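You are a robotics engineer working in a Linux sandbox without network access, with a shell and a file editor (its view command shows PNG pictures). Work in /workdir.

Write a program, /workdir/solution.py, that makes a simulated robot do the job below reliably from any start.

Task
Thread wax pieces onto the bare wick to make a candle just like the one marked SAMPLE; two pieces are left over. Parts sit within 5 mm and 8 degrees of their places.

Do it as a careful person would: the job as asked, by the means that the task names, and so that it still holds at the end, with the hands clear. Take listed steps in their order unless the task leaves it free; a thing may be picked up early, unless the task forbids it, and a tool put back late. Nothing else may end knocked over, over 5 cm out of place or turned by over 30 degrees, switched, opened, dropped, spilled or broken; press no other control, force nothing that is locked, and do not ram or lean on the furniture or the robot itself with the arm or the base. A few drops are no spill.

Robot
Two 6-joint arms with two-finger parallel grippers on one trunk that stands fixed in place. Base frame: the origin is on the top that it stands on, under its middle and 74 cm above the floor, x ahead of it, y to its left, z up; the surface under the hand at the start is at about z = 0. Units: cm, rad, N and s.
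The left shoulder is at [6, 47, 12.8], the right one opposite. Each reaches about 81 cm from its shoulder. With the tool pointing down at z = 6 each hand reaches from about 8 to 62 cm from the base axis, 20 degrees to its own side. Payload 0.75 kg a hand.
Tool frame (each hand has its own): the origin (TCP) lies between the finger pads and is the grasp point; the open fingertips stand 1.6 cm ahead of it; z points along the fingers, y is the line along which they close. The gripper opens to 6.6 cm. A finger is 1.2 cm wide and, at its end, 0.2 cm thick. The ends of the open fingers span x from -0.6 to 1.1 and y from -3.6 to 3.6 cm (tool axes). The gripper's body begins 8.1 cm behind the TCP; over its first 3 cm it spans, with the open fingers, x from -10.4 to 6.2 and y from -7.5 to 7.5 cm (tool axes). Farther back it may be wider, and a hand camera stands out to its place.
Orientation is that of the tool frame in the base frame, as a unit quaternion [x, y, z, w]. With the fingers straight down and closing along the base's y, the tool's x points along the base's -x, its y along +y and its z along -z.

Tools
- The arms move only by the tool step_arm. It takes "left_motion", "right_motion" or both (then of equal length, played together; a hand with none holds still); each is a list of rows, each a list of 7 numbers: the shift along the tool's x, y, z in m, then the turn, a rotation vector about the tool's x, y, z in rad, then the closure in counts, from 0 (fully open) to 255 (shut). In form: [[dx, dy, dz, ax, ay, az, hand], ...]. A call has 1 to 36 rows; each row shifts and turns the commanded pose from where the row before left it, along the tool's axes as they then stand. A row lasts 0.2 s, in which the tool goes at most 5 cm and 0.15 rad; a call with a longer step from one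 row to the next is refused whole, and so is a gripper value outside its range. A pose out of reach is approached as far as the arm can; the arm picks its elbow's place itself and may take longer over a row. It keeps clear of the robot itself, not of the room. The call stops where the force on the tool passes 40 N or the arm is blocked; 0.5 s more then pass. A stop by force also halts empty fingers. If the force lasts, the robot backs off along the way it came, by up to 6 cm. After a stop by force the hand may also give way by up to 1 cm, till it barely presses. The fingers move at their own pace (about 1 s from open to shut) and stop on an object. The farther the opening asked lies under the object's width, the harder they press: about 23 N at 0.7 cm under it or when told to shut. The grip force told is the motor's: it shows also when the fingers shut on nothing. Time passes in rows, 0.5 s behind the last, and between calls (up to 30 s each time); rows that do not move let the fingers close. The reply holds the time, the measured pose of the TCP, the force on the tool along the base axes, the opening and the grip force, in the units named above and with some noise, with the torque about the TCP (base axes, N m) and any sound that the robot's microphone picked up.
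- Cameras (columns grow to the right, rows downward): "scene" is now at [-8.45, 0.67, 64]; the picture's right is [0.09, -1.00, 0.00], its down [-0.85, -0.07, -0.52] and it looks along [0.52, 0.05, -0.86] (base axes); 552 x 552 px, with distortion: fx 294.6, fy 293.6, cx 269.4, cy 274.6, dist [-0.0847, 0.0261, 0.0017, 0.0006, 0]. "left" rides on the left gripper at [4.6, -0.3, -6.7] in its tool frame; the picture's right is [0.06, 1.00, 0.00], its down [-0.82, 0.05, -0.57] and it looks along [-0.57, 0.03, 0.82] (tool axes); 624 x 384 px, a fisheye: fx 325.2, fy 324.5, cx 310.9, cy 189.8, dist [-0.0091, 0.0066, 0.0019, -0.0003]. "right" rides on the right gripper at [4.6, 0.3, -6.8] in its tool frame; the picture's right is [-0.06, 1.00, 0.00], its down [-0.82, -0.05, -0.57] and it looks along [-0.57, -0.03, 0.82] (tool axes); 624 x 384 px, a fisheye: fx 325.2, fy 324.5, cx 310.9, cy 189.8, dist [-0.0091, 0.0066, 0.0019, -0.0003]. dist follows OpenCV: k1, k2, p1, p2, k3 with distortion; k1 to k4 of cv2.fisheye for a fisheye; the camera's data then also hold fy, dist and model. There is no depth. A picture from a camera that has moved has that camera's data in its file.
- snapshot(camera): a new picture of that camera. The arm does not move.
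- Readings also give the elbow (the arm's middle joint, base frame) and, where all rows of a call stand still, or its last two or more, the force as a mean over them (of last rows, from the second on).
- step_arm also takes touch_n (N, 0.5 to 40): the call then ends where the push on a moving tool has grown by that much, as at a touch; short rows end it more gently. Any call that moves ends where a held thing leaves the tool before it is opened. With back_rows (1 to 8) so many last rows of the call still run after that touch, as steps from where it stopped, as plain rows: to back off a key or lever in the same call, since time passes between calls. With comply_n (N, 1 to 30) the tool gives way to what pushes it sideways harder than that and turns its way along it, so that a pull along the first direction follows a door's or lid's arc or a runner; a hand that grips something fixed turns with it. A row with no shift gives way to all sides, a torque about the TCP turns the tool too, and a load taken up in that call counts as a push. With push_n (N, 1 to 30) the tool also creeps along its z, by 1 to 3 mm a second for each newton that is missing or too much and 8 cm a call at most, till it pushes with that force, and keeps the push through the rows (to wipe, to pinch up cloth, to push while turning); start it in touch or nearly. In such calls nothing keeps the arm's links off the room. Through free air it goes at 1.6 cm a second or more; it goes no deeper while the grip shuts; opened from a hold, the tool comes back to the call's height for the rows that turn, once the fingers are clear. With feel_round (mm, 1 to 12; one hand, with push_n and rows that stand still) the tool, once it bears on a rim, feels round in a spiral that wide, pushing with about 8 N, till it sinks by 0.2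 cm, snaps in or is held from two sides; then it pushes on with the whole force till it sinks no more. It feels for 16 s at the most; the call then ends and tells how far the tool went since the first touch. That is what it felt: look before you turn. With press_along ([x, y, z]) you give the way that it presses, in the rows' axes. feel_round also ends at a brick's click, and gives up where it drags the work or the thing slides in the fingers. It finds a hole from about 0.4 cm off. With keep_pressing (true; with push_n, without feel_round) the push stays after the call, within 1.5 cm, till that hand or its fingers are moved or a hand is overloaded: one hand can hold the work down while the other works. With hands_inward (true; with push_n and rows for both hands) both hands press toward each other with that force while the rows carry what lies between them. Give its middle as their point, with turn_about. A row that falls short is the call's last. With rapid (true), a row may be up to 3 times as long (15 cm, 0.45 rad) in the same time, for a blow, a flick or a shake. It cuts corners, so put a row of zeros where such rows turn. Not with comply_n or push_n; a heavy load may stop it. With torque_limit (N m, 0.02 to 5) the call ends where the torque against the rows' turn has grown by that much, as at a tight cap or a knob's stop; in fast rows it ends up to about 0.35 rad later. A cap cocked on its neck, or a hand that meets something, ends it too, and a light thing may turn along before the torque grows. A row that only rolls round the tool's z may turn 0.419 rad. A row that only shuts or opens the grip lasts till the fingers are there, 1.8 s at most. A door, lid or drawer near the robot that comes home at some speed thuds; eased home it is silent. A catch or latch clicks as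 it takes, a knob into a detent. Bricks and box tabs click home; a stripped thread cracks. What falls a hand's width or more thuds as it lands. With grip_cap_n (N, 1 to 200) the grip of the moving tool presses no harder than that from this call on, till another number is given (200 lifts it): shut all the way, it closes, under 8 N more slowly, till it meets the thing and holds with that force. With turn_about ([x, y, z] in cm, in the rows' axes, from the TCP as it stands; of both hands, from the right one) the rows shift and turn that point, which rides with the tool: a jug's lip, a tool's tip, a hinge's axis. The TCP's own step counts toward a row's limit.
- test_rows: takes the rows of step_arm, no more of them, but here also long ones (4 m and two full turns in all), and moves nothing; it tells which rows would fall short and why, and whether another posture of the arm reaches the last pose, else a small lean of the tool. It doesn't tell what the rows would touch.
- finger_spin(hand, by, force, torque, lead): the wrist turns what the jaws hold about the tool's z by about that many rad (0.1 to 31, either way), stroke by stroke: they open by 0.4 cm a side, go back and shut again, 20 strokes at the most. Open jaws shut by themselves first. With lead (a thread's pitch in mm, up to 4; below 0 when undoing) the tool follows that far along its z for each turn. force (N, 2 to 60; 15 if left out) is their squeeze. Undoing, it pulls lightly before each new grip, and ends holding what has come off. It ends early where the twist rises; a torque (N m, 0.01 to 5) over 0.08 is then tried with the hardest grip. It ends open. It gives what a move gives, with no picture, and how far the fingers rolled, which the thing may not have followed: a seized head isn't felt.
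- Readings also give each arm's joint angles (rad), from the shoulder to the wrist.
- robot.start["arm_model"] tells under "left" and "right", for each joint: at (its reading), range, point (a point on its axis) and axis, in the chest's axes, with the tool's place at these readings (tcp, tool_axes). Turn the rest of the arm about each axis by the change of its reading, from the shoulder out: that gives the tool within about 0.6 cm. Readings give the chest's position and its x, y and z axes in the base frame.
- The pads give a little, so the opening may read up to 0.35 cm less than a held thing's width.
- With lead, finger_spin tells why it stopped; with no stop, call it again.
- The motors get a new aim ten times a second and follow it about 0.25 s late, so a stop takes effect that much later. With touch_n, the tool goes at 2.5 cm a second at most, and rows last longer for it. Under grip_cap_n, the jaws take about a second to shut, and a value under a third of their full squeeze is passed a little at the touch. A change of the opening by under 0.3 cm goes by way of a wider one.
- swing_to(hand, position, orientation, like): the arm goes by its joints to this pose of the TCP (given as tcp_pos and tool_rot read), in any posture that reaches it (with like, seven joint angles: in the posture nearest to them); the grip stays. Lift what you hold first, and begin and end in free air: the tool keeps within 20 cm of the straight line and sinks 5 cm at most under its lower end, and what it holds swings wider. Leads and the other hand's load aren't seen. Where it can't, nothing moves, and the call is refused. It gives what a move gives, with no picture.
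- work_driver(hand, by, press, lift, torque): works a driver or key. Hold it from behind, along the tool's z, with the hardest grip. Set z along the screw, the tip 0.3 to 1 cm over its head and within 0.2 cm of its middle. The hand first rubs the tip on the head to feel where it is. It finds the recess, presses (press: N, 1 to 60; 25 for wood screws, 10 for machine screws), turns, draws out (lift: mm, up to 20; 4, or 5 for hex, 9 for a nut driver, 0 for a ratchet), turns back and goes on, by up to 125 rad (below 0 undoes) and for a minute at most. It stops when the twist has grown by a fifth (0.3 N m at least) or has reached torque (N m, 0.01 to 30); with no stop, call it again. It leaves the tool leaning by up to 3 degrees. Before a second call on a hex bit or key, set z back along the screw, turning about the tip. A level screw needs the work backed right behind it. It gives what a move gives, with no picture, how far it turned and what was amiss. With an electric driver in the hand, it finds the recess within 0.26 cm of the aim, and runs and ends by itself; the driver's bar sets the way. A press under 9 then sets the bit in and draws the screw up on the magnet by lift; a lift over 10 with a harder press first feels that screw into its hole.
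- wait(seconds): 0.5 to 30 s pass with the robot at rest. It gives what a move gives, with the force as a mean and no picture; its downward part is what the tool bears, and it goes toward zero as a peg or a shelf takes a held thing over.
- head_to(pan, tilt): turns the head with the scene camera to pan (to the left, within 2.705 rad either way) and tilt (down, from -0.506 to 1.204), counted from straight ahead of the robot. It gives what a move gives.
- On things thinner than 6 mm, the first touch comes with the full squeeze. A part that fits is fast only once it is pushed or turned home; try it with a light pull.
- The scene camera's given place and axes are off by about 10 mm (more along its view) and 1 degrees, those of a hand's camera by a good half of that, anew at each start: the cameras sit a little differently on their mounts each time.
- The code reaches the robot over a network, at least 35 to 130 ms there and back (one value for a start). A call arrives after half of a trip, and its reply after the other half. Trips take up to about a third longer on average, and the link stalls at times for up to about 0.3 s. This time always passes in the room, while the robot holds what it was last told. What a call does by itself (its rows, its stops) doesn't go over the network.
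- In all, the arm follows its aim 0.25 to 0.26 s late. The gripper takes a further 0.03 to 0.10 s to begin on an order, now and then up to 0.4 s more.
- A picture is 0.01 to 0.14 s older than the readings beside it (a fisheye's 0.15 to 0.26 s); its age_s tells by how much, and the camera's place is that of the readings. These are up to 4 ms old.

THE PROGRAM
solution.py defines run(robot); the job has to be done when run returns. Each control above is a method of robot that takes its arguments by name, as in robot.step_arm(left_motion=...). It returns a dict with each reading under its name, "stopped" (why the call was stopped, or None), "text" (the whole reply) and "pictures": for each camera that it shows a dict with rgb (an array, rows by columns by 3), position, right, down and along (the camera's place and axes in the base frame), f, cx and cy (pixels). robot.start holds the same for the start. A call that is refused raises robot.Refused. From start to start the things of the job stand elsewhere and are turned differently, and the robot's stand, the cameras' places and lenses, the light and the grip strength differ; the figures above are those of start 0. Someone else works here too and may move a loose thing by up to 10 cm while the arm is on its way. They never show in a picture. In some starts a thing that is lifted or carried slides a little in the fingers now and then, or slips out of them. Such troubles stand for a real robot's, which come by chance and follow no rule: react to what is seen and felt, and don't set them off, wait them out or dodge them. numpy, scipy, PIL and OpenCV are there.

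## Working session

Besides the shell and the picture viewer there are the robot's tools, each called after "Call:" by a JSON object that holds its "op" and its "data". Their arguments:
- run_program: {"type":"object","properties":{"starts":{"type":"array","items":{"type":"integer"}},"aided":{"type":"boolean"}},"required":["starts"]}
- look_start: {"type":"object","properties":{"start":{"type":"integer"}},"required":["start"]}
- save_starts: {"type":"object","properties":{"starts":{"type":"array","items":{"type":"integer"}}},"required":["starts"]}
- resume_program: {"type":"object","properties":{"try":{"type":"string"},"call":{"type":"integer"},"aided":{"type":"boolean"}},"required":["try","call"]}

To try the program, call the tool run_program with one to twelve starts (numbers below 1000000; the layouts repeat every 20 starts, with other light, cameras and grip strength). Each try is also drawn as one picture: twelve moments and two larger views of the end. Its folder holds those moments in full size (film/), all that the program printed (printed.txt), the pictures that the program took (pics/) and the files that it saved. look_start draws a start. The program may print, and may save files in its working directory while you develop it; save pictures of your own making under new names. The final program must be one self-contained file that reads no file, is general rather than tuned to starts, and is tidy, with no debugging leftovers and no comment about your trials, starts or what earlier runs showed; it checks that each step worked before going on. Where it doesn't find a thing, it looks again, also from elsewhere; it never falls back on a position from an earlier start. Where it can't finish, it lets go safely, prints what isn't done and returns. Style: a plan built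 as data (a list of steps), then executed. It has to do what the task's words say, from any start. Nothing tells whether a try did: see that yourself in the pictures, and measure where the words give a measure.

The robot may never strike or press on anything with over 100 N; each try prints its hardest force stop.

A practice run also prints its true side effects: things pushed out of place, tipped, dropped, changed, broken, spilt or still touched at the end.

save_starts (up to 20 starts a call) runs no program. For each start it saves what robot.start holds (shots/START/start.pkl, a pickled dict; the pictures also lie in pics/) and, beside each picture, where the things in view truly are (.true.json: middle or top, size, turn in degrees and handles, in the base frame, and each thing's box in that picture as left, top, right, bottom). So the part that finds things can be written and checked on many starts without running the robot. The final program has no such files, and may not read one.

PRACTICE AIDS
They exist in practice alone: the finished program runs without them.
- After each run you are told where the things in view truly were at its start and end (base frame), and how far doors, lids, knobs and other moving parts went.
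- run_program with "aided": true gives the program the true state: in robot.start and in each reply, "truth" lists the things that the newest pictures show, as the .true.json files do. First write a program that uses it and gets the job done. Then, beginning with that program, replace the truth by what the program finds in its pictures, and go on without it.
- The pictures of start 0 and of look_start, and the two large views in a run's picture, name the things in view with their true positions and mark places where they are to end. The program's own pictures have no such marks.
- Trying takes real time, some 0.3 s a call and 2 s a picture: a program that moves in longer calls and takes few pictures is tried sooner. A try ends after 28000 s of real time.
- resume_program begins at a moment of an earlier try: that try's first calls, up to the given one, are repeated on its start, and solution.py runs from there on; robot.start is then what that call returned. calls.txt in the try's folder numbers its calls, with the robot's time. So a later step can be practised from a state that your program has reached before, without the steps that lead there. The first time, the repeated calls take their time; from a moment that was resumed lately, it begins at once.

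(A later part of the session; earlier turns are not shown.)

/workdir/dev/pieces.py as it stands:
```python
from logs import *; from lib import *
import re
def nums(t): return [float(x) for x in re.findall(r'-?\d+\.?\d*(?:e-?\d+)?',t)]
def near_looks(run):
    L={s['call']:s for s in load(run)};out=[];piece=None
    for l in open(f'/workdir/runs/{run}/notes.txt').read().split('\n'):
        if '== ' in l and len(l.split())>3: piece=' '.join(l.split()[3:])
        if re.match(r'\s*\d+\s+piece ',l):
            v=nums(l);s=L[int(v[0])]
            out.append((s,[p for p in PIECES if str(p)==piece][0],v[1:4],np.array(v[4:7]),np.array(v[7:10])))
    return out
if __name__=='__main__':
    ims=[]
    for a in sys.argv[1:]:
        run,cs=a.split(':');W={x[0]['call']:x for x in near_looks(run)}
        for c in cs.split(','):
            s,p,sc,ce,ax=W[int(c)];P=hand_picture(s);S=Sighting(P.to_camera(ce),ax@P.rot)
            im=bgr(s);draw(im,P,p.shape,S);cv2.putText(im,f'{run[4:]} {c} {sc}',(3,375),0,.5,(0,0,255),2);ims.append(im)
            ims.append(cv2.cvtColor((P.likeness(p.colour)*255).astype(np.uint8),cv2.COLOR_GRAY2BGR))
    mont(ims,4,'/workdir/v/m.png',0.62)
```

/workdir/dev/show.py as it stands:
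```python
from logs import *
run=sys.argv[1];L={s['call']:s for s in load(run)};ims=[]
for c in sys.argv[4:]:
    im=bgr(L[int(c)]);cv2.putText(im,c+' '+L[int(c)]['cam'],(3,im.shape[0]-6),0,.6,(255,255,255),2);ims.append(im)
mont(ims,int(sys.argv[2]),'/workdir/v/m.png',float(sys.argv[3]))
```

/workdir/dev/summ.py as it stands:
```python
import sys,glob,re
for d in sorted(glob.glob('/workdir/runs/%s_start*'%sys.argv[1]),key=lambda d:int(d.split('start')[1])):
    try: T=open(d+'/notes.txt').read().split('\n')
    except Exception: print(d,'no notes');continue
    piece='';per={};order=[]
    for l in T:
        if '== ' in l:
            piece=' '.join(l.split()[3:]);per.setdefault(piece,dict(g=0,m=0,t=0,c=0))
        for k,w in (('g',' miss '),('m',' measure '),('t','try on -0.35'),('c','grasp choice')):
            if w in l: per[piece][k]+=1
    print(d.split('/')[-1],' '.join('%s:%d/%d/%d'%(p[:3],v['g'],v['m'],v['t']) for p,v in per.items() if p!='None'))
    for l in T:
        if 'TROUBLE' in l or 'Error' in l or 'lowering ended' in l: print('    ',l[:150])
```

Call:
{"op": "run_program", "data": {"starts": [102,104,105,107,109,110,111,113,103,108,115,119]}}

```text
start 102: the program ran to its end; ended at 520 s after 327 calls; force stops 0; side effects: none; picture: runs/019_start102/film.png
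truly, at the start (base frame, cm): wick dish middle [17.8, -3.1, 8.9], turned -178.0 degrees; blue wax disc middle [20.6, -36.6, 1.4], turned -76.0 degrees; white wax bead middle [18.8, 10.0, 2.0], turned -168.0 degrees; pink wax disc middle [44.9, 25.6, 0.8], turned 124.0 degrees; yellow wax bead middle [30.9, -2.8, 1.1], turned -98.0 degrees; green wax disc middle [-0.5, 27.4, 0.8], turned -122.0 degrees; purple wax bead middle [43.1, -35.1, 1.1], turned 48.0 degrees; orange wax disc middle [13.1, -23.3, 1.7], turned -102.0 degrees; red wax cone middle [18.0, 18.6, 2.0], turned -88.0 degrees; white wax disc middle [27.4, 9.8, 1.7], turned -84.0 degrees; wax board middle [20.3, 15.5, 0.5], turned -84.0 degrees; sample candle middle [45.8, -21.1, 8.9], turned -86.0 degrees; colour board middle [19.2, -25.8, 0.5], turned -87.0 degrees; green wax bead middle [13.2, -32.5, 2.0], turned -87.0 degrees
truly, at the end (base frame, cm): wick dish middle [17.8, -3.1, 8.9], turned -178.0 degrees; blue wax disc middle [17.8, -3.1, 2.5], turned 44.0 degrees; white wax bead middle [17.8, -3.2, 4.4], turned 142.0 degrees; pink wax disc middle [17.8, -3.1, 6.2], turned 108.0 degrees; yellow wax bead middle [17.8, -3.0, 8.1], turned -113.0 degrees; green wax disc middle [17.9, -3.0, 9.9], turned -27.0 degrees; purple wax bead middle [17.8, -3.0, 11.8], turned 59.0 degrees; orange wax disc middle [17.8, -3.1, 13.6], turned -39.0 degrees; red wax cone middle [17.8, -3.1, 15.5], turned -47.0 degrees; green wax bead middle [13.2, -32.4, 2.0], turned -87.0 degrees; sample candle middle [45.8, -21.1, 8.9], turned -86.0 degrees; colour board middle [19.2, -25.7, 0.5], turned -87.0 degrees; wax board middle [20.3, 15.5, 0.5], turned -84.0 degrees; white wax disc middle [27.4, 9.8, 1.7], turned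 -84.0 degrees
The candle matches the sample.

start 104: the program ran to its end; ended at 649 s after 383 calls; force stops 0; side effects: none; picture: runs/019_start104/film.png
truly, at the start (base frame, cm): wick dish middle [32.3, 1.0, 8.9], turned -44.0 degrees; blue wax disc middle [49.3, 14.6, 0.8], turned 162.0 degrees; white wax bead middle [34.9, -13.8, 2.0], turned -37.0 degrees; pink wax disc middle [24.0, 16.3, 1.7], turned 106.0 degrees; yellow wax bead middle [16.8, 4.8, 1.1], turned -87.0 degrees; green wax disc middle [40.0, 32.0, 1.4], turned 79.0 degrees; purple wax bead middle [31.2, -24.3, 2.0], turned 3.0 degrees; orange wax disc middle [46.1, -32.2, 0.8], turned 68.0 degrees; red wax cone middle [13.9, 21.9, 1.1], turned -1.0 degrees; colour board middle [30.8, -20.2, 0.5], turned -88.0 degrees; sample candle middle [54.6, -17.3, 8.9], turned -122.0 degrees; green wax bead middle [24.7, -26.9, 2.0], turned -88.0 degrees; white wax disc middle [37.9, 14.6, 1.7], turned -90.0 degrees; wax board middle [31.5, 21.0, 0.5], turned -90.0 degrees
truly, at the end (base frame, cm): wick dish middle [32.2, 1.0, 8.9], turned -44.0 degrees; blue wax disc middle [32.2, 0.8, 2.5], turned 146.0 degrees; white wax bead middle [32.3, 1.0, 4.4], turned 6.0 degrees; pink wax disc middle [32.2, 0.8, 6.2], turned 149.0 degrees; yellow wax bead middle [32.2, 0.8, 8.1], turned -41.0 degrees; green wax disc middle [32.2, 0.8, 9.9], turned -46.0 degrees; purple wax bead middle [32.3, 0.8, 11.8], turned 74.0 degrees; orange wax disc middle [32.3, 1.0, 13.6], turned 140.0 degrees; red wax cone middle [32.3, 0.8, 15.5], turned 58.0 degrees; green wax bead middle [24.7, -26.9, 2.0], turned -88.0 degrees; wax board middle [31.5, 21.0, 0.5], turned -90.0 degrees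; colour board middle [30.8, -20.2, 0.5], turned -88.0 degrees; white wax disc middle [37.9, 14.6, 1.7], turned -90.0 degrees; sample candle middle [54.6, -17.3, 8.9], turned -122.0 degrees
carry: the left arm fell short (stopped in row 9 (left hand): the held thing left the tool; the commanded pose is now the measured one)
The candle matches the sample.

start 105: the program ran to its end; ended at 68 s after 37 calls; force stops 0; side effects: none; picture: runs/019_start105/film.png
truly, at the start (base frame, cm): wick dish middle [24.1, 5.0, 8.9], turned -87.0 degrees; blue wax disc middle [37.9, 3.9, 0.8], turned -63.0 degrees; white wax bead middle [25.5, 17.2, 2.0], turned -90.0 degrees; pink wax disc middle [26.0, 42.7, 0.8], turned -46.0 degrees; yellow wax bead middle [15.2, -11.8, 1.6], turned -53.0 degrees; green wax disc middle [17.6, 24.3, 1.7], turned -29.0 degrees; purple wax bead middle [42.8, -24.6, 1.1], turned 74.0 degrees; orange wax disc middle [22.0, -34.7, 0.8], turned -38.0 degrees; red wax cone middle [42.7, 18.1, 1.1], turned -2.0 degrees; white wax disc middle [32.9, 19.6, 1.7], turned -90.0 degrees; colour board middle [26.5, -16.0, 0.5], turned -90.0 degrees; wax board middle [26.5, 26.0, 0.5], turned -90.0 degrees; green wax bead middle [20.1, -22.4, 2.0], turned -90.0 degrees; sample candle middle [51.0, -0.2, 8.9], turned -66.0 degrees
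truly, at the end (base frame, cm): wick dish middle [24.1, 5.0, 8.9], turned -87.0 degrees; blue wax disc middle [44.0, 10.0, 0.8], turned -57.0 degrees; white wax bead middle [25.5, 17.2, 2.0], turned -90.0 degrees; pink wax disc middle [26.0, 42.7, 0.8], turned -46.0 degrees; yellow wax bead middle [15.2, -11.8, 1.6], turned -53.0 degrees; green wax disc middle [17.6, 24.3, 1.7], turned -29.0 degrees; purple wax bead middle [42.8, -24.6, 1.1], turned 74.0 degrees; orange wax disc middle [22.0, -34.7, 0.8], turned -38.0 degrees; red wax cone middle [42.7, 18.1, 1.1], turned -2.0 degrees; sample candle middle [51.0, -0.2, 8.9], turned -66.0 degrees; white wax disc middle [32.9, 19.6, 1.7], turned -90.0 degrees; wax board middle [26.5, 26.0, 0.5], turned -90.0 degrees; colour board middle [26.5, -16.0, 0.5], turned -90.0 degrees; green wax bead middle [20.1, -22.4, 2.0], turned -90.0 degrees
reach_for: the right arm does not reach that far
get_clear: the right arm has no clear way
get_clear: the right arm has no clear way
get_clear: the right arm has no clear way
get_clear: the right arm has no clear way
get_clear: the right arm has no clear way
get_clear: the right arm has no clear way
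get_clear: the right arm has no clear way
get_clear: the right arm has no clear way
get_clear: the right arm has no clear way
the right arm has no clear way
Not done: still to be threaded are the blue disc, the white bead, the pink disc, the yellow bead, the green disc, the purple bead, the orange small disc, the red cone.

start 107: the program ran to its end; ended at 537 s after 327 calls; force stops 0; side effects: none; picture: runs/019_start107/film.png
truly, at the start (base frame, cm): wick dish middle [27.5, 3.6, 8.9], turned -92.0 degrees; blue wax disc middle [10.6, -5.5, 0.8], turned -104.0 degrees; white wax bead middle [9.3, 25.5, 1.1], turned -168.0 degrees; pink wax disc middle [36.6, 31.0, 1.7], turned -175.0 degrees; yellow wax bead middle [36.1, -14.7, 2.0], turned 175.0 degrees; green wax disc middle [23.6, 34.6, 1.7], turned 25.0 degrees; purple wax bead middle [27.7, -23.6, 2.0], turned -105.0 degrees; orange wax disc middle [44.2, -20.3, 0.8], turned -63.0 degrees; red wax cone middle [11.9, 12.2, 1.1], turned 153.0 degrees; white wax disc middle [34.5, 20.2, 1.7], turned -86.0 degrees; colour board middle [26.5, -16.0, 0.5], turned -90.0 degrees; wax board middle [27.6, 26.1, 0.5], turned -86.0 degrees; sample candle middle [49.0, 0.4, 8.9], turned -110.0 degrees; green wax bead middle [20.1, -22.4, 2.0], turned -90.0 degrees
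truly, at the end (base frame, cm): wick dish middle [27.5, 3.5, 8.9], turned -92.0 degrees; blue wax disc middle [27.6, 3.5, 2.5], turned -151.0 degrees; white wax bead middle [27.6, 3.5, 4.4], turned -74.0 degrees; pink wax disc middle [27.6, 3.6, 6.2], turned -167.0 degrees; yellow wax bead middle [27.5, 3.5, 8.1], turned -100.0 degrees; green wax disc middle [27.6, 3.5, 9.9], turned 69.0 degrees; purple wax bead middle [27.5, 3.4, 11.8], turned -27.0 degrees; orange wax disc middle [27.6, 3.6, 13.6], turned -2.0 degrees; red wax cone middle [27.6, 3.5, 15.5], turned -144.0 degrees; wax board middle [27.8, 26.1, 0.5], turned -86.0 degrees; white wax disc middle [34.7, 20.2, 1.7], turned -86.0 degrees; green wax bead middle [20.1, -22.4, 2.0], turned -90.0 degrees; colour board middle [26.5, -16.0, 0.5], turned -90.0 degrees
The candle matches the sample.

start 109: the program ran to its end; ended at 591 s after 354 calls; force stops 0; side effects: none; picture: runs/019_start109/film.png
truly, at the start (base frame, cm): wick dish middle [29.8, -1.4, 8.9], turned -112.0 degrees; blue wax disc middle [28.4, 14.3, 1.7], turned 173.0 degrees; white wax bead middle [15.2, 28.9, 1.1], turned 102.0 degrees; pink wax disc middle [48.3, 15.8, 0.8], turned 65.0 degrees; yellow wax bead middle [35.7, -24.6, 2.0], turned 147.0 degrees; green wax disc middle [7.4, 20.5, 0.8], turned -147.0 degrees; purple wax bead middle [27.0, -36.9, 1.1], turned 51.0 degrees; orange wax disc middle [42.8, -20.8, 1.3], turned 2.0 degrees; red wax cone middle [15.3, 0.6, 1.1], turned 105.0 degrees; white wax disc middle [37.9, 14.6, 1.7], turned -90.0 degrees; wax board middle [31.5, 21.0, 0.5], turned -90.0 degrees; green wax bead middle [25.1, -27.4, 2.0], turned -90.0 degrees; colour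 board middle [31.5, -21.0, 0.5], turned -90.0 degrees; sample candle middle [56.0, -15.0, 8.9], turned -96.0 degrees
truly, at the end (base frame, cm): wick dish middle [29.8, -1.4, 8.9], turned -112.0 degrees; blue wax disc middle [29.7, -1.4, 2.5], turned -166.0 degrees; white wax bead middle [29.7, -1.4, 4.4], turned -76.0 degrees; pink wax disc middle [29.7, -1.4, 6.2], turned 36.0 degrees; yellow wax bead middle [29.9, -1.3, 8.1], turned -140.0 degrees; green wax disc middle [29.9, -1.3, 9.9], turned -73.0 degrees; purple wax bead middle [29.9, -1.4, 11.8], turned 166.0 degrees; orange wax disc middle [29.9, -1.4, 13.6], turned 54.0 degrees; red wax cone middle [29.9, -1.4, 15.5], turned 149.0 degrees; green wax bead middle [25.1, -27.4, 2.0], turned -90.0 degrees; colour board middle [31.5, -21.0, 0.5], turned -90.0 degrees; wax board middle [31.5, 21.0, 0.5], turned -90.0 degrees; white wax disc middle [37.9, 14.6, 1.7], turned -90.0 degrees; sample candle middle [56.0, -15.0, 8.9], turned -96.0 degrees
reach_for: the white bead is not where it was
The candle matches the sample.

start 110: the program ran to its end; ended at 549 s after 336 calls; force stops 0; side effects: none; picture: runs/019_start110/film.png
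truly, at the start (base frame, cm): wick dish middle [17.9, -2.6, 8.9], turned -166.0 degrees; blue wax disc middle [31.5, -5.5, 0.8], turned -10.0 degrees; white wax bead middle [35.1, 23.9, 2.0], turned 55.0 degrees; pink wax disc middle [9.8, 18.4, 0.8], turned -33.0 degrees; yellow wax bead middle [38.1, -15.9, 1.7], turned 34.0 degrees; green wax disc middle [23.1, 35.0, 0.8], turned 152.0 degrees; purple wax bead middle [10.5, -22.8, 1.1], turned 156.0 degrees; orange wax disc middle [31.2, -42.8, 0.8], turned -78.0 degrees; red wax cone middle [40.5, -3.6, 1.1], turned -154.0 degrees; white wax disc middle [34.8, 9.8, 1.7], turned -93.0 degrees; wax board middle [28.7, 16.5, 0.5], turned -93.0 degrees; colour board middle [27.2, -24.9, 0.5], turned -90.0 degrees; sample candle middle [50.2, -18.9, 8.9], turned -105.0 degrees; green wax bead middle [20.7, -31.3, 2.0], turned -90.0 degrees
truly, at the end (base frame, cm): wick dish middle [17.9, -2.6, 8.9], turned -166.0 degrees; blue wax disc middle [18.0, -2.6, 2.5], turned -47.0 degrees; white wax bead middle [17.9, -2.7, 4.4], turned 79.0 degrees; pink wax disc middle [17.9, -2.7, 6.2], turned 18.0 degrees; yellow wax bead middle [18.0, -2.6, 8.1], turned 89.0 degrees; green wax disc middle [17.9, -2.6, 9.9], turned -175.0 degrees; purple wax bead middle [18.0, -2.7, 11.8], turned -160.0 degrees; orange wax disc middle [18.0, -2.6, 13.6], turned 31.0 degrees; red wax cone middle [18.0, -2.6, 15.5], turned -134.0 degrees; green wax bead middle [20.7, -31.3, 2.0], turned -90.0 degrees; colour board middle [27.2, -24.9, 0.5], turned -90.0 degrees; sample candle middle [50.2, -18.9, 8.9], turned -105.0 degrees; wax board middle [28.7, 16.5, 0.5], turned -93.0 degrees; white wax disc middle [34.8, 9.8, 1.7], turned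 -93.0 degrees
reach_for: the white bead is not where it was
The candle matches the sample.

start 111: the program ran to its end; ended at 580 s after 354 calls; force stops 0; side effects: none; picture: runs/019_start111/film.png
truly, at the start (base frame, cm): wick dish middle [27.1, 4.0, 8.9], turned -9.0 degrees; blue wax disc middle [13.6, 5.8, 0.8], turned -5.0 degrees; white wax bead middle [40.9, 18.2, 1.1], turned -94.0 degrees; pink wax disc middle [29.5, 33.3, 1.7], turned -36.0 degrees; yellow wax bead middle [29.9, -26.9, 1.7], turned 47.0 degrees; green wax disc middle [18.1, 34.1, 1.7], turned -56.0 degrees; purple wax bead middle [18.7, -15.4, 2.0], turned -30.0 degrees; orange wax disc middle [7.4, -11.5, 0.8], turned 11.0 degrees; red wax cone middle [10.9, 17.6, 1.1], turned 153.0 degrees; white wax disc middle [33.1, 17.8, 1.7], turned -90.0 degrees; colour board middle [26.5, -16.0, 0.5], turned -90.0 degrees; wax board middle [26.7, 24.2, 0.5], turned -90.0 degrees; sample candle middle [50.1, -5.0, 8.9], turned -98.0 degrees; green wax bead middle [20.1, -22.4, 2.0], turned -90.0 degrees
truly, at the end (base frame, cm): wick dish middle [27.1, 4.0, 8.9], turned -9.0 degrees; blue wax disc middle [27.1, 4.0, 2.5], turned 39.0 degrees; white wax bead middle [27.2, 4.0, 4.4], turned -149.0 degrees; pink wax disc middle [27.0, 4.0, 6.2], turned -27.0 degrees; yellow wax bead middle [27.1, 4.0, 8.1], turned 33.0 degrees; green wax disc middle [27.0, 4.0, 9.9], turned 135.0 degrees; purple wax bead middle [27.0, 4.0, 11.8], turned -45.0 degrees; orange wax disc middle [27.1, 4.0, 13.6], turned -54.0 degrees; red wax cone middle [27.1, 4.0, 15.5], turned -144.0 degrees; wax board middle [26.7, 24.2, 0.5], turned -90.0 degrees; green wax bead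 middle [20.1, -22.4, 2.0], turned -90.0 degrees; white wax disc middle [33.1, 17.8, 1.7], turned -90.0 degrees; colour board middle [26.5, -16.0, 0.5], turned -90.0 degrees
The candle matches the sample.

start 113: the program ran to its end; ended at 584 s after 347 calls; force stops 0; side effects: none; picture: runs/019_start113/film.png
truly, at the start (base frame, cm): wick dish middle [22.7, -4.6, 8.9], turned -161.0 degrees; blue wax disc middle [40.7, -42.4, 0.8], turned 149.0 degrees; white wax bead middle [8.6, -16.9, 1.1], turned 176.0 degrees; pink wax disc middle [15.5, 26.7, 1.4], turned 132.0 degrees; yellow wax bead middle [32.3, -27.8, 2.0], turned -164.0 degrees; green wax disc middle [15.4, 9.7, 1.4], turned 69.0 degrees; purple wax bead middle [15.7, -22.0, 1.7], turned 28.0 degrees; orange wax disc middle [36.1, -4.0, 0.8], turned 94.0 degrees; red wax cone middle [1.5, 13.7, 1.1], turned 160.0 degrees; green wax bead middle [20.1, -32.4, 2.0], turned -90.0 degrees; colour board middle [26.5, -26.0, 0.5], turned -90.0 degrees; wax board middle [26.5, 16.0, 0.5], turned -90.0 degrees; sample candle middle [50.4, -16.5, 8.9], turned -107.0 degrees; white wax disc middle [32.9, 9.6, 1.7], turned -90.0 degrees
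truly, at the end (base frame, cm): wick dish middle [23.0, -4.6, 8.9], turned -162.0 degrees; blue wax disc middle [23.0, -4.5, 2.5], turned -100.0 degrees; white wax bead middle [23.1, -4.6, 4.4], turned -154.0 degrees; pink wax disc middle [22.9, -4.6, 6.2], turned -84.0 degrees; yellow wax bead middle [23.1, -4.6, 8.1], turned -164.0 degrees; green wax disc middle [23.1, -4.5, 9.9], turned -173.0 degrees; purple wax bead middle [23.1, -4.7, 11.8], turned 79.0 degrees; orange wax disc middle [23.1, -4.7, 13.6], turned 60.0 degrees; red wax cone middle [22.9, -4.6, 15.5], turned 142.0 degrees; green wax bead middle [19.8, -32.3, 2.0], turned -90.0 degrees; colour board middle [26.2, -25.9, 0.5], turned -90.0 degrees; wax board middle [26.5, 16.0, 0.5], turned -90.0 degrees; sample candle middle [50.4, -16.5, 8.9], turned -107.0 degrees; white wax disc middle [32.9, 9.6, 1.7], turned -90.0 degrees
The candle matches the sample.

start 103: the program ran to its end; ended at 614 s after 363 calls; force stops 0; side effects: none; picture: runs/019_start103/film.png
truly, at the start (base frame, cm): wick dish middle [31.1, -6.1, 8.9], turned 57.0 degrees; blue wax disc middle [9.7, -24.8, 0.8], turned 54.0 degrees; white wax bead middle [44.0, -2.3, 1.1], turned -120.0 degrees; pink wax disc middle [48.0, 18.5, 0.8], turned 122.0 degrees; yellow wax bead middle [17.9, -7.7, 1.1], turned -97.0 degrees; green wax disc middle [5.6, 21.2, 0.8], turned 39.0 degrees; purple wax bead middle [28.3, -19.2, 2.0], turned 154.0 degrees; orange wax disc middle [9.2, 1.5, 0.8], turned 79.0 degrees; red wax cone middle [5.2, 30.0, 1.1], turned 180.0 degrees; white wax disc middle [32.4, 8.9, 1.7], turned -91.0 degrees; colour board middle [25.6, -26.6, 0.5], turned -94.0 degrees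; sample candle middle [49.8, -21.0, 8.9], turned -106.0 degrees; wax board middle [26.1, 15.4, 0.5], turned -91.0 degrees; green wax bead middle [18.7, -32.6, 2.0], turned -94.0 degrees
truly, at the end (base frame, cm): wick dish middle [31.1, -6.1, 8.9], turned 57.0 degrees; blue wax disc middle [31.1, -6.1, 2.5], turned 94.0 degrees; white wax bead middle [31.1, -6.1, 4.4], turned -101.0 degrees; pink wax disc middle [31.1, -6.1, 6.2], turned 124.0 degrees; yellow wax bead middle [31.1, -6.0, 8.1], turned -81.0 degrees; green wax disc middle [31.1, -6.1, 9.9], turned 106.0 degrees; purple wax bead middle [31.1, -6.0, 11.8], turned -153.0 degrees; orange wax disc middle [31.1, -6.1, 13.6], turned 150.0 degrees; red wax cone middle [31.1, -6.1, 15.5], turned -53.0 degrees; green wax bead middle [18.7, -32.6, 2.0], turned -94.0 degrees; colour board middle [25.6, -26.6, 0.5], turned -94.0 degrees; sample candle middle [49.8, -21.0, 8.9], turned -106.0 degrees; wax board middle [26.1, 15.4, 0.5], turned -91.0 degrees; white wax disc middle [32.4, 8.9, 1.7], turned -91.0 degrees
reach_for: the fingers do not get round the white bead
The candle matches the sample.

start 108: the program ran to its end; ended at 577 s after 350 calls; force stops 0; side effects: none; picture: runs/019_start108/film.png
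truly, at the start (base frame, cm): wick dish middle [28.7, 4.5, 8.9], turned -5.0 degrees; blue wax disc middle [18.2, 16.5, 1.7], turned 54.0 degrees; white wax bead middle [4.8, 28.3, 1.1], turned 147.0 degrees; pink wax disc middle [14.7, 29.3, 1.3], turned -174.0 degrees; yellow wax bead middle [31.9, -5.2, 1.7], turned -8.0 degrees; green wax disc middle [29.3, 41.6, 0.8], turned -177.0 degrees; purple wax bead middle [26.5, -26.6, 2.0], turned 178.0 degrees; orange wax disc middle [16.7, 5.3, 0.8], turned -91.0 degrees; red wax cone middle [42.4, 12.3, 1.1], turned 140.0 degrees; white wax disc middle [32.9, 19.6, 1.7], turned -90.0 degrees; wax board middle [26.5, 26.0, 0.5], turned -90.0 degrees; colour board middle [24.2, -16.9, 0.5], turned -84.0 degrees; sample candle middle [49.9, -0.2, 8.9], turned -86.0 degrees; green wax bead middle [18.5, -23.9, 2.0], turned -84.0 degrees
truly, at the end (base frame, cm): wick dish middle [28.7, 4.5, 8.9], turned -5.0 degrees; blue wax disc middle [28.7, 4.5, 2.5], turned 120.0 degrees; white wax bead middle [28.8, 4.5, 4.4], turned -93.0 degrees; pink wax disc middle [28.8, 4.5, 6.2], turned 110.0 degrees; yellow wax bead middle [28.8, 4.5, 8.1], turned -78.0 degrees; green wax disc middle [28.7, 4.5, 9.9], turned -166.0 degrees; purple wax bead middle [28.7, 4.4, 11.8], turned -106.0 degrees; orange wax disc middle [28.8, 4.5, 13.6], turned -103.0 degrees; red wax cone middle [28.8, 4.5, 15.5], turned 134.0 degrees; wax board middle [26.5, 26.0, 0.5], turned -90.0 degrees; green wax bead middle [18.4, -24.0, 2.0], turned -84.0 degrees; white wax disc middle [32.9, 19.6, 1.7], turned -90.0 degrees; colour board middle [24.1, -17.0, 0.5], turned -84.0 degrees
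The candle matches the sample.

start 115: the program ran to its end; ended at 532 s after 317 calls; force stops 0; side effects: none; picture: runs/019_start115/film.png
truly, at the start (base frame, cm): wick dish middle [28.0, 3.5, 8.9], turned 48.0 degrees; blue wax disc middle [30.6, -14.3, 1.7], turned 75.0 degrees; white wax bead middle [12.3, 10.3, 1.1], turned -30.0 degrees; pink wax disc middle [37.4, 41.8, 0.8], turned 140.0 degrees; yellow wax bead middle [6.4, -8.4, 1.1], turned 23.0 degrees; green wax disc middle [21.3, 42.3, 0.8], turned 35.0 degrees; purple wax bead middle [23.6, -32.1, 1.1], turned 157.0 degrees; orange wax disc middle [43.1, 7.1, 0.8], turned 79.0 degrees; red wax cone middle [50.1, 27.7, 1.1], turned -140.0 degrees; colour board middle [25.3, -16.5, 0.5], turned -88.0 degrees; green wax bead middle [19.2, -23.1, 2.0], turned -88.0 degrees; sample candle middle [51.0, -6.6, 8.9], turned -73.0 degrees; white wax disc middle [31.2, 20.7, 1.7], turned -89.0 degrees; wax board middle [24.7, 27.0, 0.5], turned -89.0 degrees
truly, at the end (base frame, cm): wick dish middle [28.0, 3.5, 8.9], turned 48.0 degrees; blue wax disc middle [28.0, 3.4, 2.5], turned 56.0 degrees; white wax bead middle [28.0, 3.4, 4.4], turned 37.0 degrees; pink wax disc middle [27.9, 3.4, 6.2], turned 140.0 degrees; yellow wax bead middle [27.9, 3.4, 8.1], turned -40.0 degrees; green wax disc middle [27.9, 3.4, 9.9], turned 140.0 degrees; purple wax bead middle [28.0, 3.4, 11.8], turned -111.0 degrees; orange wax disc middle [27.9, 3.4, 13.6], turned 82.0 degrees; red wax cone middle [27.9, 3.4, 15.5], turned -143.0 degrees; wax board middle [24.7, 27.0, 0.5], turned -89.0 degrees; white wax disc middle [31.2, 20.7, 1.7], turned -89.0 degrees; green wax bead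 middle [19.2, -23.1, 2.0], turned -88.0 degrees; colour board middle [25.3, -16.5, 0.5], turned -88.0 degrees
The candle matches the sample.

start 119: the program ran to its end; ended at 542 s after 335 calls; force stops 0; side effects: none; picture: runs/019_start119/film.png
truly, at the start (base frame, cm): wick dish middle [23.4, 2.2, 8.9], turned -77.0 degrees; blue wax disc middle [24.6, -37.0, 0.8], turned 137.0 degrees; white wax bead middle [1.3, 29.8, 1.1], turned 150.0 degrees; pink wax disc middle [43.1, 11.5, 0.8], turned 18.0 degrees; yellow wax bead middle [25.2, -20.2, 2.0], turned -90.0 degrees; green wax disc middle [41.8, 3.7, 0.8], turned 90.0 degrees; purple wax bead middle [45.5, -24.9, 1.1], turned 117.0 degrees; orange wax disc middle [10.1, -7.1, 0.8], turned 117.0 degrees; red wax cone middle [12.6, 9.7, 1.1], turned -171.0 degrees; white wax disc middle [32.9, 14.6, 1.7], turned -90.0 degrees; wax board middle [26.5, 21.0, 0.5], turned -90.0 degrees; colour board middle [25.2, -20.2, 0.5], turned -90.0 degrees; sample candle middle [47.8, -12.9, 8.9], turned -78.0 degrees; green wax bead middle [18.7, -26.6, 2.0], turned -90.0 degrees
truly, at the end (base frame, cm): wick dish middle [23.4, 2.2, 8.9], turned -77.0 degrees; blue wax disc middle [23.4, 2.1, 2.5], turned 37.0 degrees; white wax bead middle [23.3, 2.2, 4.4], turned 80.0 degrees; pink wax disc middle [23.5, 2.2, 6.2], turned -29.0 degrees; yellow wax bead middle [23.4, 2.2, 8.1], turned -30.0 degrees; green wax disc middle [23.5, 2.1, 9.9], turned 72.0 degrees; purple wax bead middle [23.5, 2.2, 11.8], turned 127.0 degrees; orange wax disc middle [23.5, 2.1, 13.6], turned 78.0 degrees; red wax cone middle [23.5, 2.2, 15.5], turned -115.0 degrees; green wax bead middle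 [18.8, -26.6, 2.0], turned -90.0 degrees; wax board middle [26.5, 21.0, 0.5], turned -90.0 degrees; colour board middle [25.2, -20.2, 0.5], turned -90.0 degrees; white wax disc middle [32.9, 14.6, 1.7], turned -90.0 degrees; sample candle middle [47.8, -12.9, 8.9], turned -78.0 degrees
reach_for: the blue disc is not where it was
The candle matches the sample.
```

```bash
cd /workdir; python3 dev/summ.py 019 | grep -v "no clear way"; sed -n '/== get_clear blue/,$p' runs/019_start105/notes.txt | head -30 | cut -c1-200; cd dev; python3 show.py 019_start105 2 1 $(grep "  piece" ../runs/019_start105/notes.txt | awk '{print $1}')
```

```text
019_start102 blu:1/4/1 whi:1/5/1 pin:1/4/1 yel:1/4/1 gre:2/5/1 pur:1/4/1 ora:1/4/1 red:1/4/1
019_start103 blu:1/4/1 whi:5/5/1 pin:1/4/1 yel:1/4/1 gre:1/4/1 pur:1/5/1 ora:1/4/1 red:1/5/1
       86 TROUBLE reach_for the fingers do not get round the white bead
019_start104 blu:1/5/1 whi:1/4/1 pin:1/4/1 yel:2/4/1 gre:3/5/1 pur:1/5/1 ora:1/6/1 red:1/4/1
      201 TROUBLE carry the left arm fell short (stopped in row 9 (left hand): the held thing left the tool; the commanded pose is now the measured one)
019_start105 blu:1/0/0
       37 TROUBLE reach_for the right arm does not reach that far
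019_start107 blu:1/4/1 whi:1/6/1 pin:1/4/1 yel:1/4/1 gre:1/4/1 pur:1/4/1 ora:1/4/1 red:1/4/1
019_start108 blu:1/7/1 whi:1/6/1 pin:1/7/1 yel:1/4/1 gre:1/4/1 pur:1/4/1 ora:1/4/1 red:1/4/1
019_start109 blu:1/5/1 whi:1/4/1 pin:1/5/1 yel:1/5/1 gre:2/4/1 pur:2/5/1 ora:1/4/1 red:2/4/1
       69 TROUBLE reach_for the white bead is not where it was
019_start110 blu:1/4/1 whi:1/4/1 pin:1/4/1 yel:1/5/1 gre:1/4/1 pur:1/4/1 ora:1/5/1 red:1/4/1
       67 TROUBLE reach_for the white bead is not where it was
019_start111 blu:1/4/1 whi:1/5/1 pin:1/4/1 yel:2/5/1 gre:1/4/1 pur:1/4/1 ora:2/9/2 red:1/4/1
019_start113 blu:2/6/1 whi:2/5/1 pin:1/5/1 yel:1/4/1 gre:1/5/1 pur:2/4/1 ora:1/4/1 red:1/4/1
019_start115 blu:1/4/1 whi:1/5/1 pin:1/4/1 yel:1/4/1 gre:1/4/1 pur:1/4/1 ora:1/4/1 red:1/4/1
019_start119 blu:1/4/1 whi:1/4/1 pin:1/5/1 yel:1/4/1 gre:1/4/1 pur:1/4/1 ora:1/6/1 red:1/5/1
       33 TROUBLE reach_for the blue disc is not where it was
  23 == get_clear blue disc
  23   travel left [32. 42. 28.] gap 9.28 1
  24   travel right [ 32. -42.  28.] gap 12.35 1
  25 == find blue disc
  26 dishes [50.85 -1.13  1.25] [24.83  4.37  1.25]
  26 survey ['blue disc [38.  3.]', 'green disc [19. 24.]', 'green bead [ 21. -23.]', 'orange small disc [ 22. -35.]', 'pink disc [27. 42.]', 'purple bead [ 43. -25.]', 'red cone [43. 17.]', 'white di
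  26 == reach_for blue disc
  26   grasp choice right cost 2.53 swing 0.00 lean 28.00
  27   travel right [34.57 -2.33 10.49] gap 5.08 1
  29   piece 1.00 0.97 1.00 [37.95  3.91  0.17] [-0.02  0.04  1.  ]
  29   grasp choice right cost 2.27 swing -0.49 lean 28.00
  32   piece 1.00 0.95 1.00 [42.05  8.44  0.26] [-0.02  0.05  1.  ]
  33   come down 0 [-0.06 -0.1  -0.21] lag [-6. -6. -7. -2. -1.  7.] [-1  1  1 -1 -1  1]
  34   come down 1 [ 0.04 -0.06 -0.09] lag [-5. -9. -3. -3. -5.  7.] [-1  1  1 -1 -1  1]
  36   piece 0.97 0.96 1.00 [43.98 10.12  0.43] [-0.02  0.05  1.  ]
  36   miss -2.60 0.74 -0.09
  37 TROUBLE reach_for the right arm does not reach that far
  37 == get_clear blue disc
  37   travel right [ 32. -42.  28.] gap -1 0
  37 TROUBLE get_clear the right arm has no clear way
  37 == get_clear blue disc
  37   travel right [ 32. -42.  28.] gap -1 0
  37 TROUBLE get_clear the right arm has no clear way
  37 == get_clear blue disc
  37   travel right [ 32. -42.  28.] gap -1 0
  37 TROUBLE get_clear the right arm has no clear way
  37 == get_clear blue disc
  37   travel right [ 32. -42.  28.] gap -1 0
  37 TROUBLE get_clear the right arm has no clear way
  37 == get_clear blue disc
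```

View /workdir/runs/019_start105/film.png

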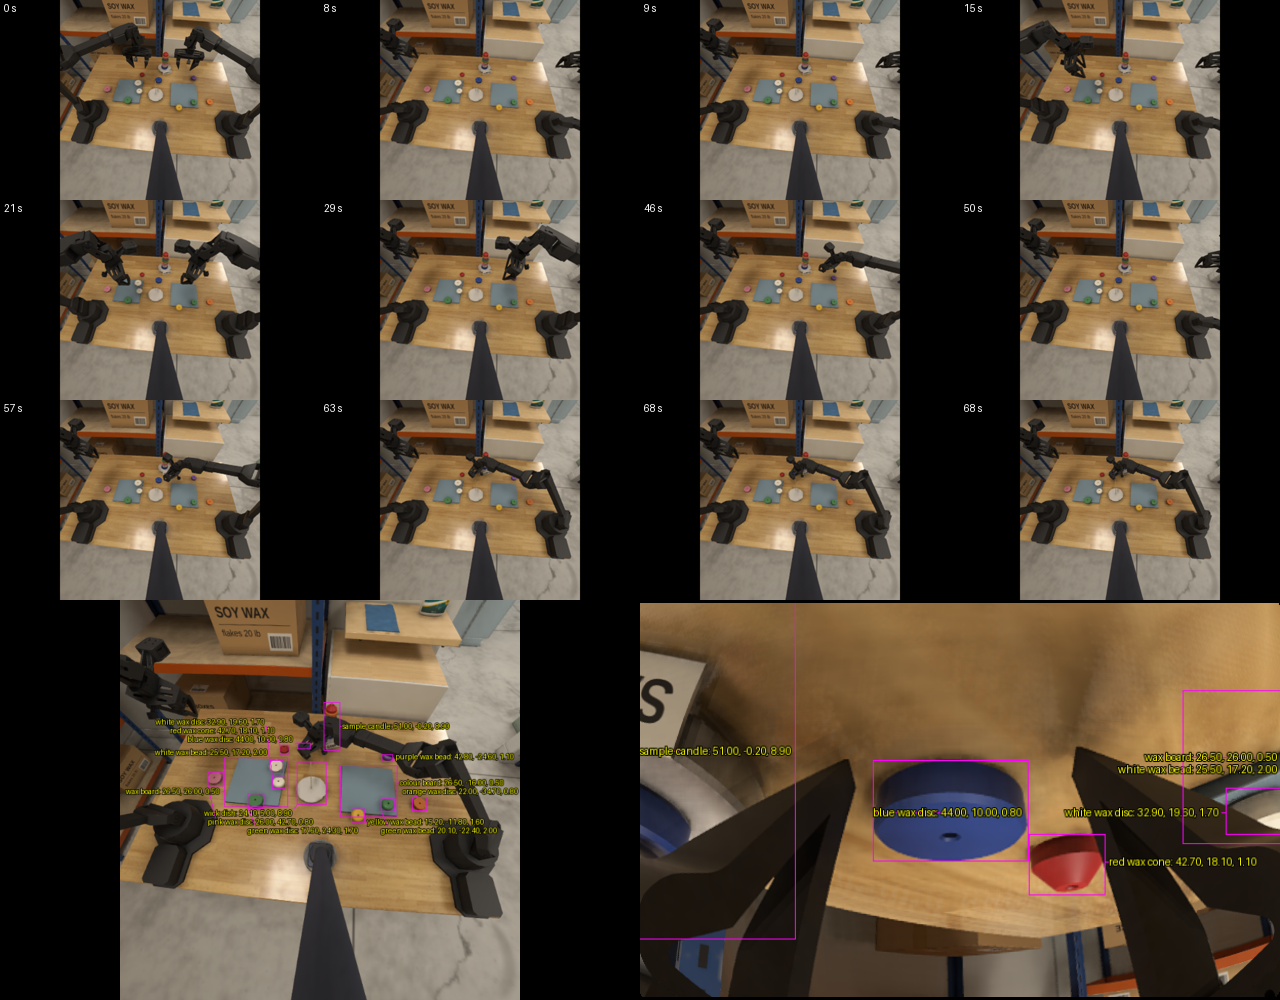

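```bash
cd /workdir; awk '$1>=60 && $1<=100' runs/019_start103/notes.txt | grep -v survey | cut -c1-170; echo; awk '/== get_clear orange/{f=1} /== get_clear red/{f=0} f' runs/019_start111/notes.txt | grep -v survey | cut -c1-200; grep -h " miss " runs/019*/notes.txt | awk '{print $3,$4,$5}' | python3 -c "
import sys,numpy as np
a=np.loadtxt(sys.stdin);print(len(a),np.median(a,0),np.percentile(np.abs(a),[50,90],axis=0),(np.abs(a[:,0])>.35).sum(),(np.abs(a[:,1])>.45).sum(),(a[:,2]<-.3).sum(),(a[:,2]>.25).sum())"
```

```text
  60 == find white bead
  61 dishes [ 48.28 -19.17   1.25] [31.   -5.38  1.25]
  61 == reach_for white bead
  61   grasp choice left cost 2.57 swing 0.00 lean 28.00
  62   travel left [39.2   3.64 10.39] gap 6.41 1
  64   piece 0.65 1.00 0.31 [44.88 -2.81 -0.77] [ 0.02 -0.11  0.99]
  64   grasp choice left cost 3.36 swing 0.00 lean 37.00
  65   travel left [40.13  3.17  8.43] gap 6.04 1
  67   piece 0.75 0.91 1.00 [44.39 -1.74  0.17] [ 0.01 -0.08  1.  ]
  69   piece 0.76 0.86 1.00 [44.42 -1.89  0.27] [ 0.02 -0.08  1.  ]
  70   come down 0 [ 0.06  0.08 -0.22] lag [-5. -9. -1. -1. -2.  7.] [-1  1  1 -1 -1  1]
  71   come down 1 [ 0.01  0.13 -0.08] lag [-3. -8. -5. -5. -1.  7.] [-1  1  1 -1 -1  1]
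  73   piece 0.68 0.93 0.00 [44.96 -2.8   0.03] [-0.08 -0.04  1.  ]
  73   miss -0.97 0.42 0.40
  75   come down 0 [-0.04  0.02 -0.11] lag [-3. -9. -6. -3.  0.  4.] [-1  1  1 -1 -1  1]
  77   piece 0.48 0.81 0.89 [44.97 -2.16  0.4 ] [ 0.   -0.06  1.  ]
  77   miss 0.39 -0.42 -0.18
  79   come down 0 [0.05 0.13 0.  ] lag [-2. -8. -7. -5. -2.  8.] [-1  1  1 -1 -1  1]
  81   piece 0.59 0.80 0.03 [44.55 -1.91  0.38] [-0.02 -0.01  1.  ]
  81   miss 0.49 0.36 0.20
  83   come down 0 [-0.05 -0.04  0.12] lag [-2. -6. -9. -4.  0.  7.] [-1  1  1 -1 -1  1]
  85   piece 0.50 0.79 0.07 [44.65 -2.13  0.43] [ 0.03 -0.1   0.99]
  85   miss -0.36 0.07 -0.00
  86 TROUBLE reach_for the fingers do not get round the white bead
  86 == get_clear white bead
  86   travel left [32. 42. 28.] gap 4.27 1
  87 == find white bead
  88 dishes [ 48.26 -19.16   1.25] [31.01 -5.38  1.25]
  88 == reach_for white bead
  88   grasp choice left cost 3.01 swing -30.00 lean 28.00
  89   travel left [42.35  4.94 10.39] gap 10.89 1
  91   piece 0.72 0.88 1.00 [43.77 -2.09  0.42] [ 0.   -0.04  1.  ]
  91   grasp choice left cost 3.68 swing -30.00 lean 37.00
  92   travel left [42.61  6.57  9.61] gap 10.89 1
  94   piece 0.69 0.85 1.00 [43.6  -2.33  0.49] [ 0.01 -0.05  1.  ]
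  96   piece 0.69 0.82 1.00 [43.89 -2.36  0.54] [ 0.01 -0.05  1.  ]
  97   come down 0 [ 0.05  0.23 -0.35] lag [-2. -9. -8.  2. -0. -3.] [-1  1  1  1 -1 -1]
  98   come down 1 [ 0.01 -0.14  0.09] lag [ -1. -11.  -3.  -2.  -3.  -1.] [-1  1  1  1 -1 -1]
 100   piece 0.57 0.71 1.00 [44.12 -2.24  0.57] [ 0.01 -0.02  1.  ]
 100   miss 0.09 -0.15 -0.05
 100 == take white bead

 248 == get_clear orange small disc
 248   travel left [32. 42. 28.] gap 4.63 1
 249   travel right [ 32. -42.  28.] gap 6.60 1
 250 == find orange small disc
 251 dishes [48.77 -4.58  1.25] [27.28  4.26  1.25]
 251 == reach_for orange small disc
 251   grasp choice right cost 2.30 swing 45.00 lean 28.00
 252   travel right [ 11.69 -15.88  10.49] gap 13.68 1
 254   piece 1.00 0.99 1.00 [  7.97 -10.65   0.3 ] [-0.03  0.    1.  ]
 254   grasp choice right cost 1.35 swing 46.18 lean 28.00
 257   piece 0.99 0.99 1.00 [  7.69 -10.72   0.38] [-0.03  0.    1.  ]
 258   come down 0 [ 0.11  0.08 -0.11] lag [ -2. -13.   4.   4.  -8.   0.] [-1  1  1  1 -1 -1]
 260   piece 0.95 0.99 0.89 [  7.44 -10.92   0.42] [-0.03  0.    1.  ]
 260   miss 0.00 -0.52 -0.01
 262   come down 0 [-0.03  0.17  0.06] lag [ -4. -13.   5.   5.  -4.  -1.] [-1  1  1  1 -1 -1]
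 264   piece 0.83 0.99 1.00 [  7.42 -10.94   0.47] [-0.04  0.01  1.  ]
 264   miss 0.15 -0.18 -0.06
 264 == take orange small disc
 267   held 0.81 0.99 1.00 [ 0.59 -0.01  0.98] [-0.48  0.01 -0.87] 4.63
 267 == carry orange small disc
 267   heading 5 depth 5.00 fall 0.30 view [1.6 6.7]
 267   travel right [26.53  4.92 25.42] gap 5.91 1
 268 == thread orange small disc
 268   travel left [20.58 17.68 29.  ] gap 3.33 1
 270   plate 0.80 0.90
 270   dish 0.00 0.00 [26.73  3.06  1.49] [0.   0.04 1.  ] wick 0.82
 271   come down 0 [ 0.12  0.13 -0.31] lag [ -4. -43.  10.  -4. -10.  -1.] [-1 -1  1 -1 -1 -1]
 272   held 0.97 0.98 1.00 [ 0.61 -0.01  0.99] [-0.48 -0.01 -0.88] 4.63
 273   measure 0.88 0.97 1.00 wick 0.52 0.68 rough [0.07 0.15 1.7 ] aside [0.1  0.04] gap 1.64 tilt -0.41 creep [ 0.03 -0.1  -0.08] tip [26.53  5.06 18.23]
 274   come down 0 [ 0.02 -0.06 -0.12] lag [ -4. -42.   6.  -3.  -8.  -2.] [-1 -1  1 -1 -1 -1]
 275   come down 1 [-0.09  0.1   0.02] lag [ -5. -45.  11.  -3. -13.  -4.] [-1 -1  1 -1 -1 -1]
 276   come down 2 [ 0.08  0.05 -0.06] lag [ -5. -44.   7.  -3.  -4.  -3.] [-1 -1  1 -1 -1 -1]
 277   held 0.97 0.99 1.00 [ 0.61 -0.01  0.99] [-0.48 -0.01 -0.88] 4.63
 278   measure 0.85 0.97 1.00 wick 0.46 0.62 rough [-0.01  0.23  0.78] aside [0.08 0.05] gap 0.65 tilt 0.25 creep [ 0.02 -0.14  0.01] tip [26.54  5.04 18.2 ]
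 280   held 0.97 0.99 1.00 [ 0.61 -0.01  0.99] [-0.48 -0.01 -0.88] 4.63
 281   measure 0.93 0.98 1.00 wick 0.51 0.62 rough [ 0.11 -0.03 -0.06] aside [ 0.12 -0.  ] gap -0.05 tilt 0.22 creep [ 0.05 -0.12 -0.02] tip [26.52  5.02 18.23]
 281   try on -0.35 gap -0.05 turned 0.03
 283   held 0.97 0.99 1.00 [ 0.61 -0.01  0.99] [-0.48 -0.01 -0.88] 4.63
 284   measure 0.90 0.97 1.00 wick 0.53 0.62 rough [-0.05  0.1  -0.26] aside [ 0.08 -0.11] gap -0.43 tilt 0.17 creep [ 0.06 -0.13 -0.02] tip [26.57  5.14 18.38]
 284   try on -1.20 gap -0.43 turned 0.10
 286   held 0.95 0.99 1.00 [ 0.6  -0.01  0.98] [-0.48 -0.01 -0.88] 4.63
 286   heading 5 depth 5.00 fall 0.30 view [1.7 6.8]
 286   travel left [20.58 17.68 29.  ] gap 3.46 1
 288   plate 0.81 0.91
 288   dish 0.00 0.00 [26.73  3.04  1.44] [0.   0.04 1.  ] wick 0.79
 289   come down 0 [ 0.19  0.14 -0.35] lag [ -2. -44.  10.  -8.  -9.   3.] [-1 -1  1 -1 -1 -1]
 290   held 0.97 0.98 1.00 [ 0.61 -0.01  0.98] [-0.48 -0.01 -0.88] 4.63
 291   measure 0.92 0.97 1.00 wick 0.51 0.67 rough [0.32 0.16 1.98] aside [0.27 0.16] gap 2.00 tilt 0.34 creep [-0.01 -0.11 -0.08] tip [26.54  5.05 18.22]
 292   come down 0 [-0.11 -0.14 -0.  ] lag [ -4. -39.   1.  -3.  -4.  -2.] [-1 -1  1 -1 -1 -1]
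 293   come down 1 [ 0.09  0.01 -0.02] lag [ -3. -41.   5.  -4.  -7.   1.] [-1 -1  1 -1 -1 -1]
 294   held 0.97 0.99 1.00 [ 0.61 -0.01  0.99] [-0.48 -0.01 -0.88] 4.63
 295   measure 0.93 0.97 1.00 wick 0.45 0.64 rough [0.18 0.01 0.59] aside [0.15 0.07] gap 0.63 tilt 0.06 creep [ 0.03 -0.08 -0.02] tip [26.53  5.02 18.22]
 296   come down 0 [-0.02 -0.02 -0.13] lag [ -3. -42.   4.  -3.  -7.  -3.] [-1 -1  1 -1 -1 -1]
 297   come down 1 [-0.03 -0.    0.12] lag [ -3. -40.   4.  -3.  -7.   1.] [-1 -1  1 -1 -1 -1]
 298   come down 2 [-0.08  0.03 -0.03] lag [ -5. -42.   7.  -0. -12.  -4.] [-1 -1  1 -1 -1 -1]
 299   held 0.96 0.98 1.00 [ 0.61 -0.01  0.99] [-0.48 -0.01 -0.88] 4.63
 300   measure 0.93 0.98 1.00 wick 0.47 0.59 rough [-0.05 -0.02  0.63] aside [-0.07  0.02] gap 0.66 tilt 0.19 creep [ 0.08 -0.11  0.  ] tip [26.56  4.99 18.15]
 302   held 0.97 0.99 1.00 [ 0.61 -0.01  0.99] [-0.48 -0.01 -0.88] 4.63
 303   measure 0.90 0.97 1.00 wick 0.52 0.55 rough [-0.11  0.05 -0.12] aside [-0.06  0.  ] gap -0.17 tilt 0.20 creep [-0.05 -0.08 -0.1 ] tip [26.55  5.02 18.17]
 303   try on -0.35 gap -0.17 turned 0.04
 305   held 0.98 0.99 1.00 [ 0.61 -0.01  0.99] [-0.48 -0.01 -0.88] 4.63
 306   measure 0.86 0.97 1.00 wick 0.47 0.60 rough [-0.1  -0.02 -0.79] aside [-0.   -0.09] gap -0.86 tilt 0.24 creep [-0.03 -0.09 -0.07] tip [26.53  4.98 18.19]
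 306   try on -1.20 gap -0.86 turned 0.06
 307 == let_go orange small disc
 310   top 0.99 0.94 [ 0.14 -0.06  0.11]
105 [ 0.06  0.   -0.01] [[0.13  0.09  0.08 ]
 [0.346 0.29  0.22 ]] 10 2 1 4
```

```bash
cd /workdir/dev; python3 pieces.py 019_start103:64,69,73,77,81,85,96,100
```

```text
(no output)
```

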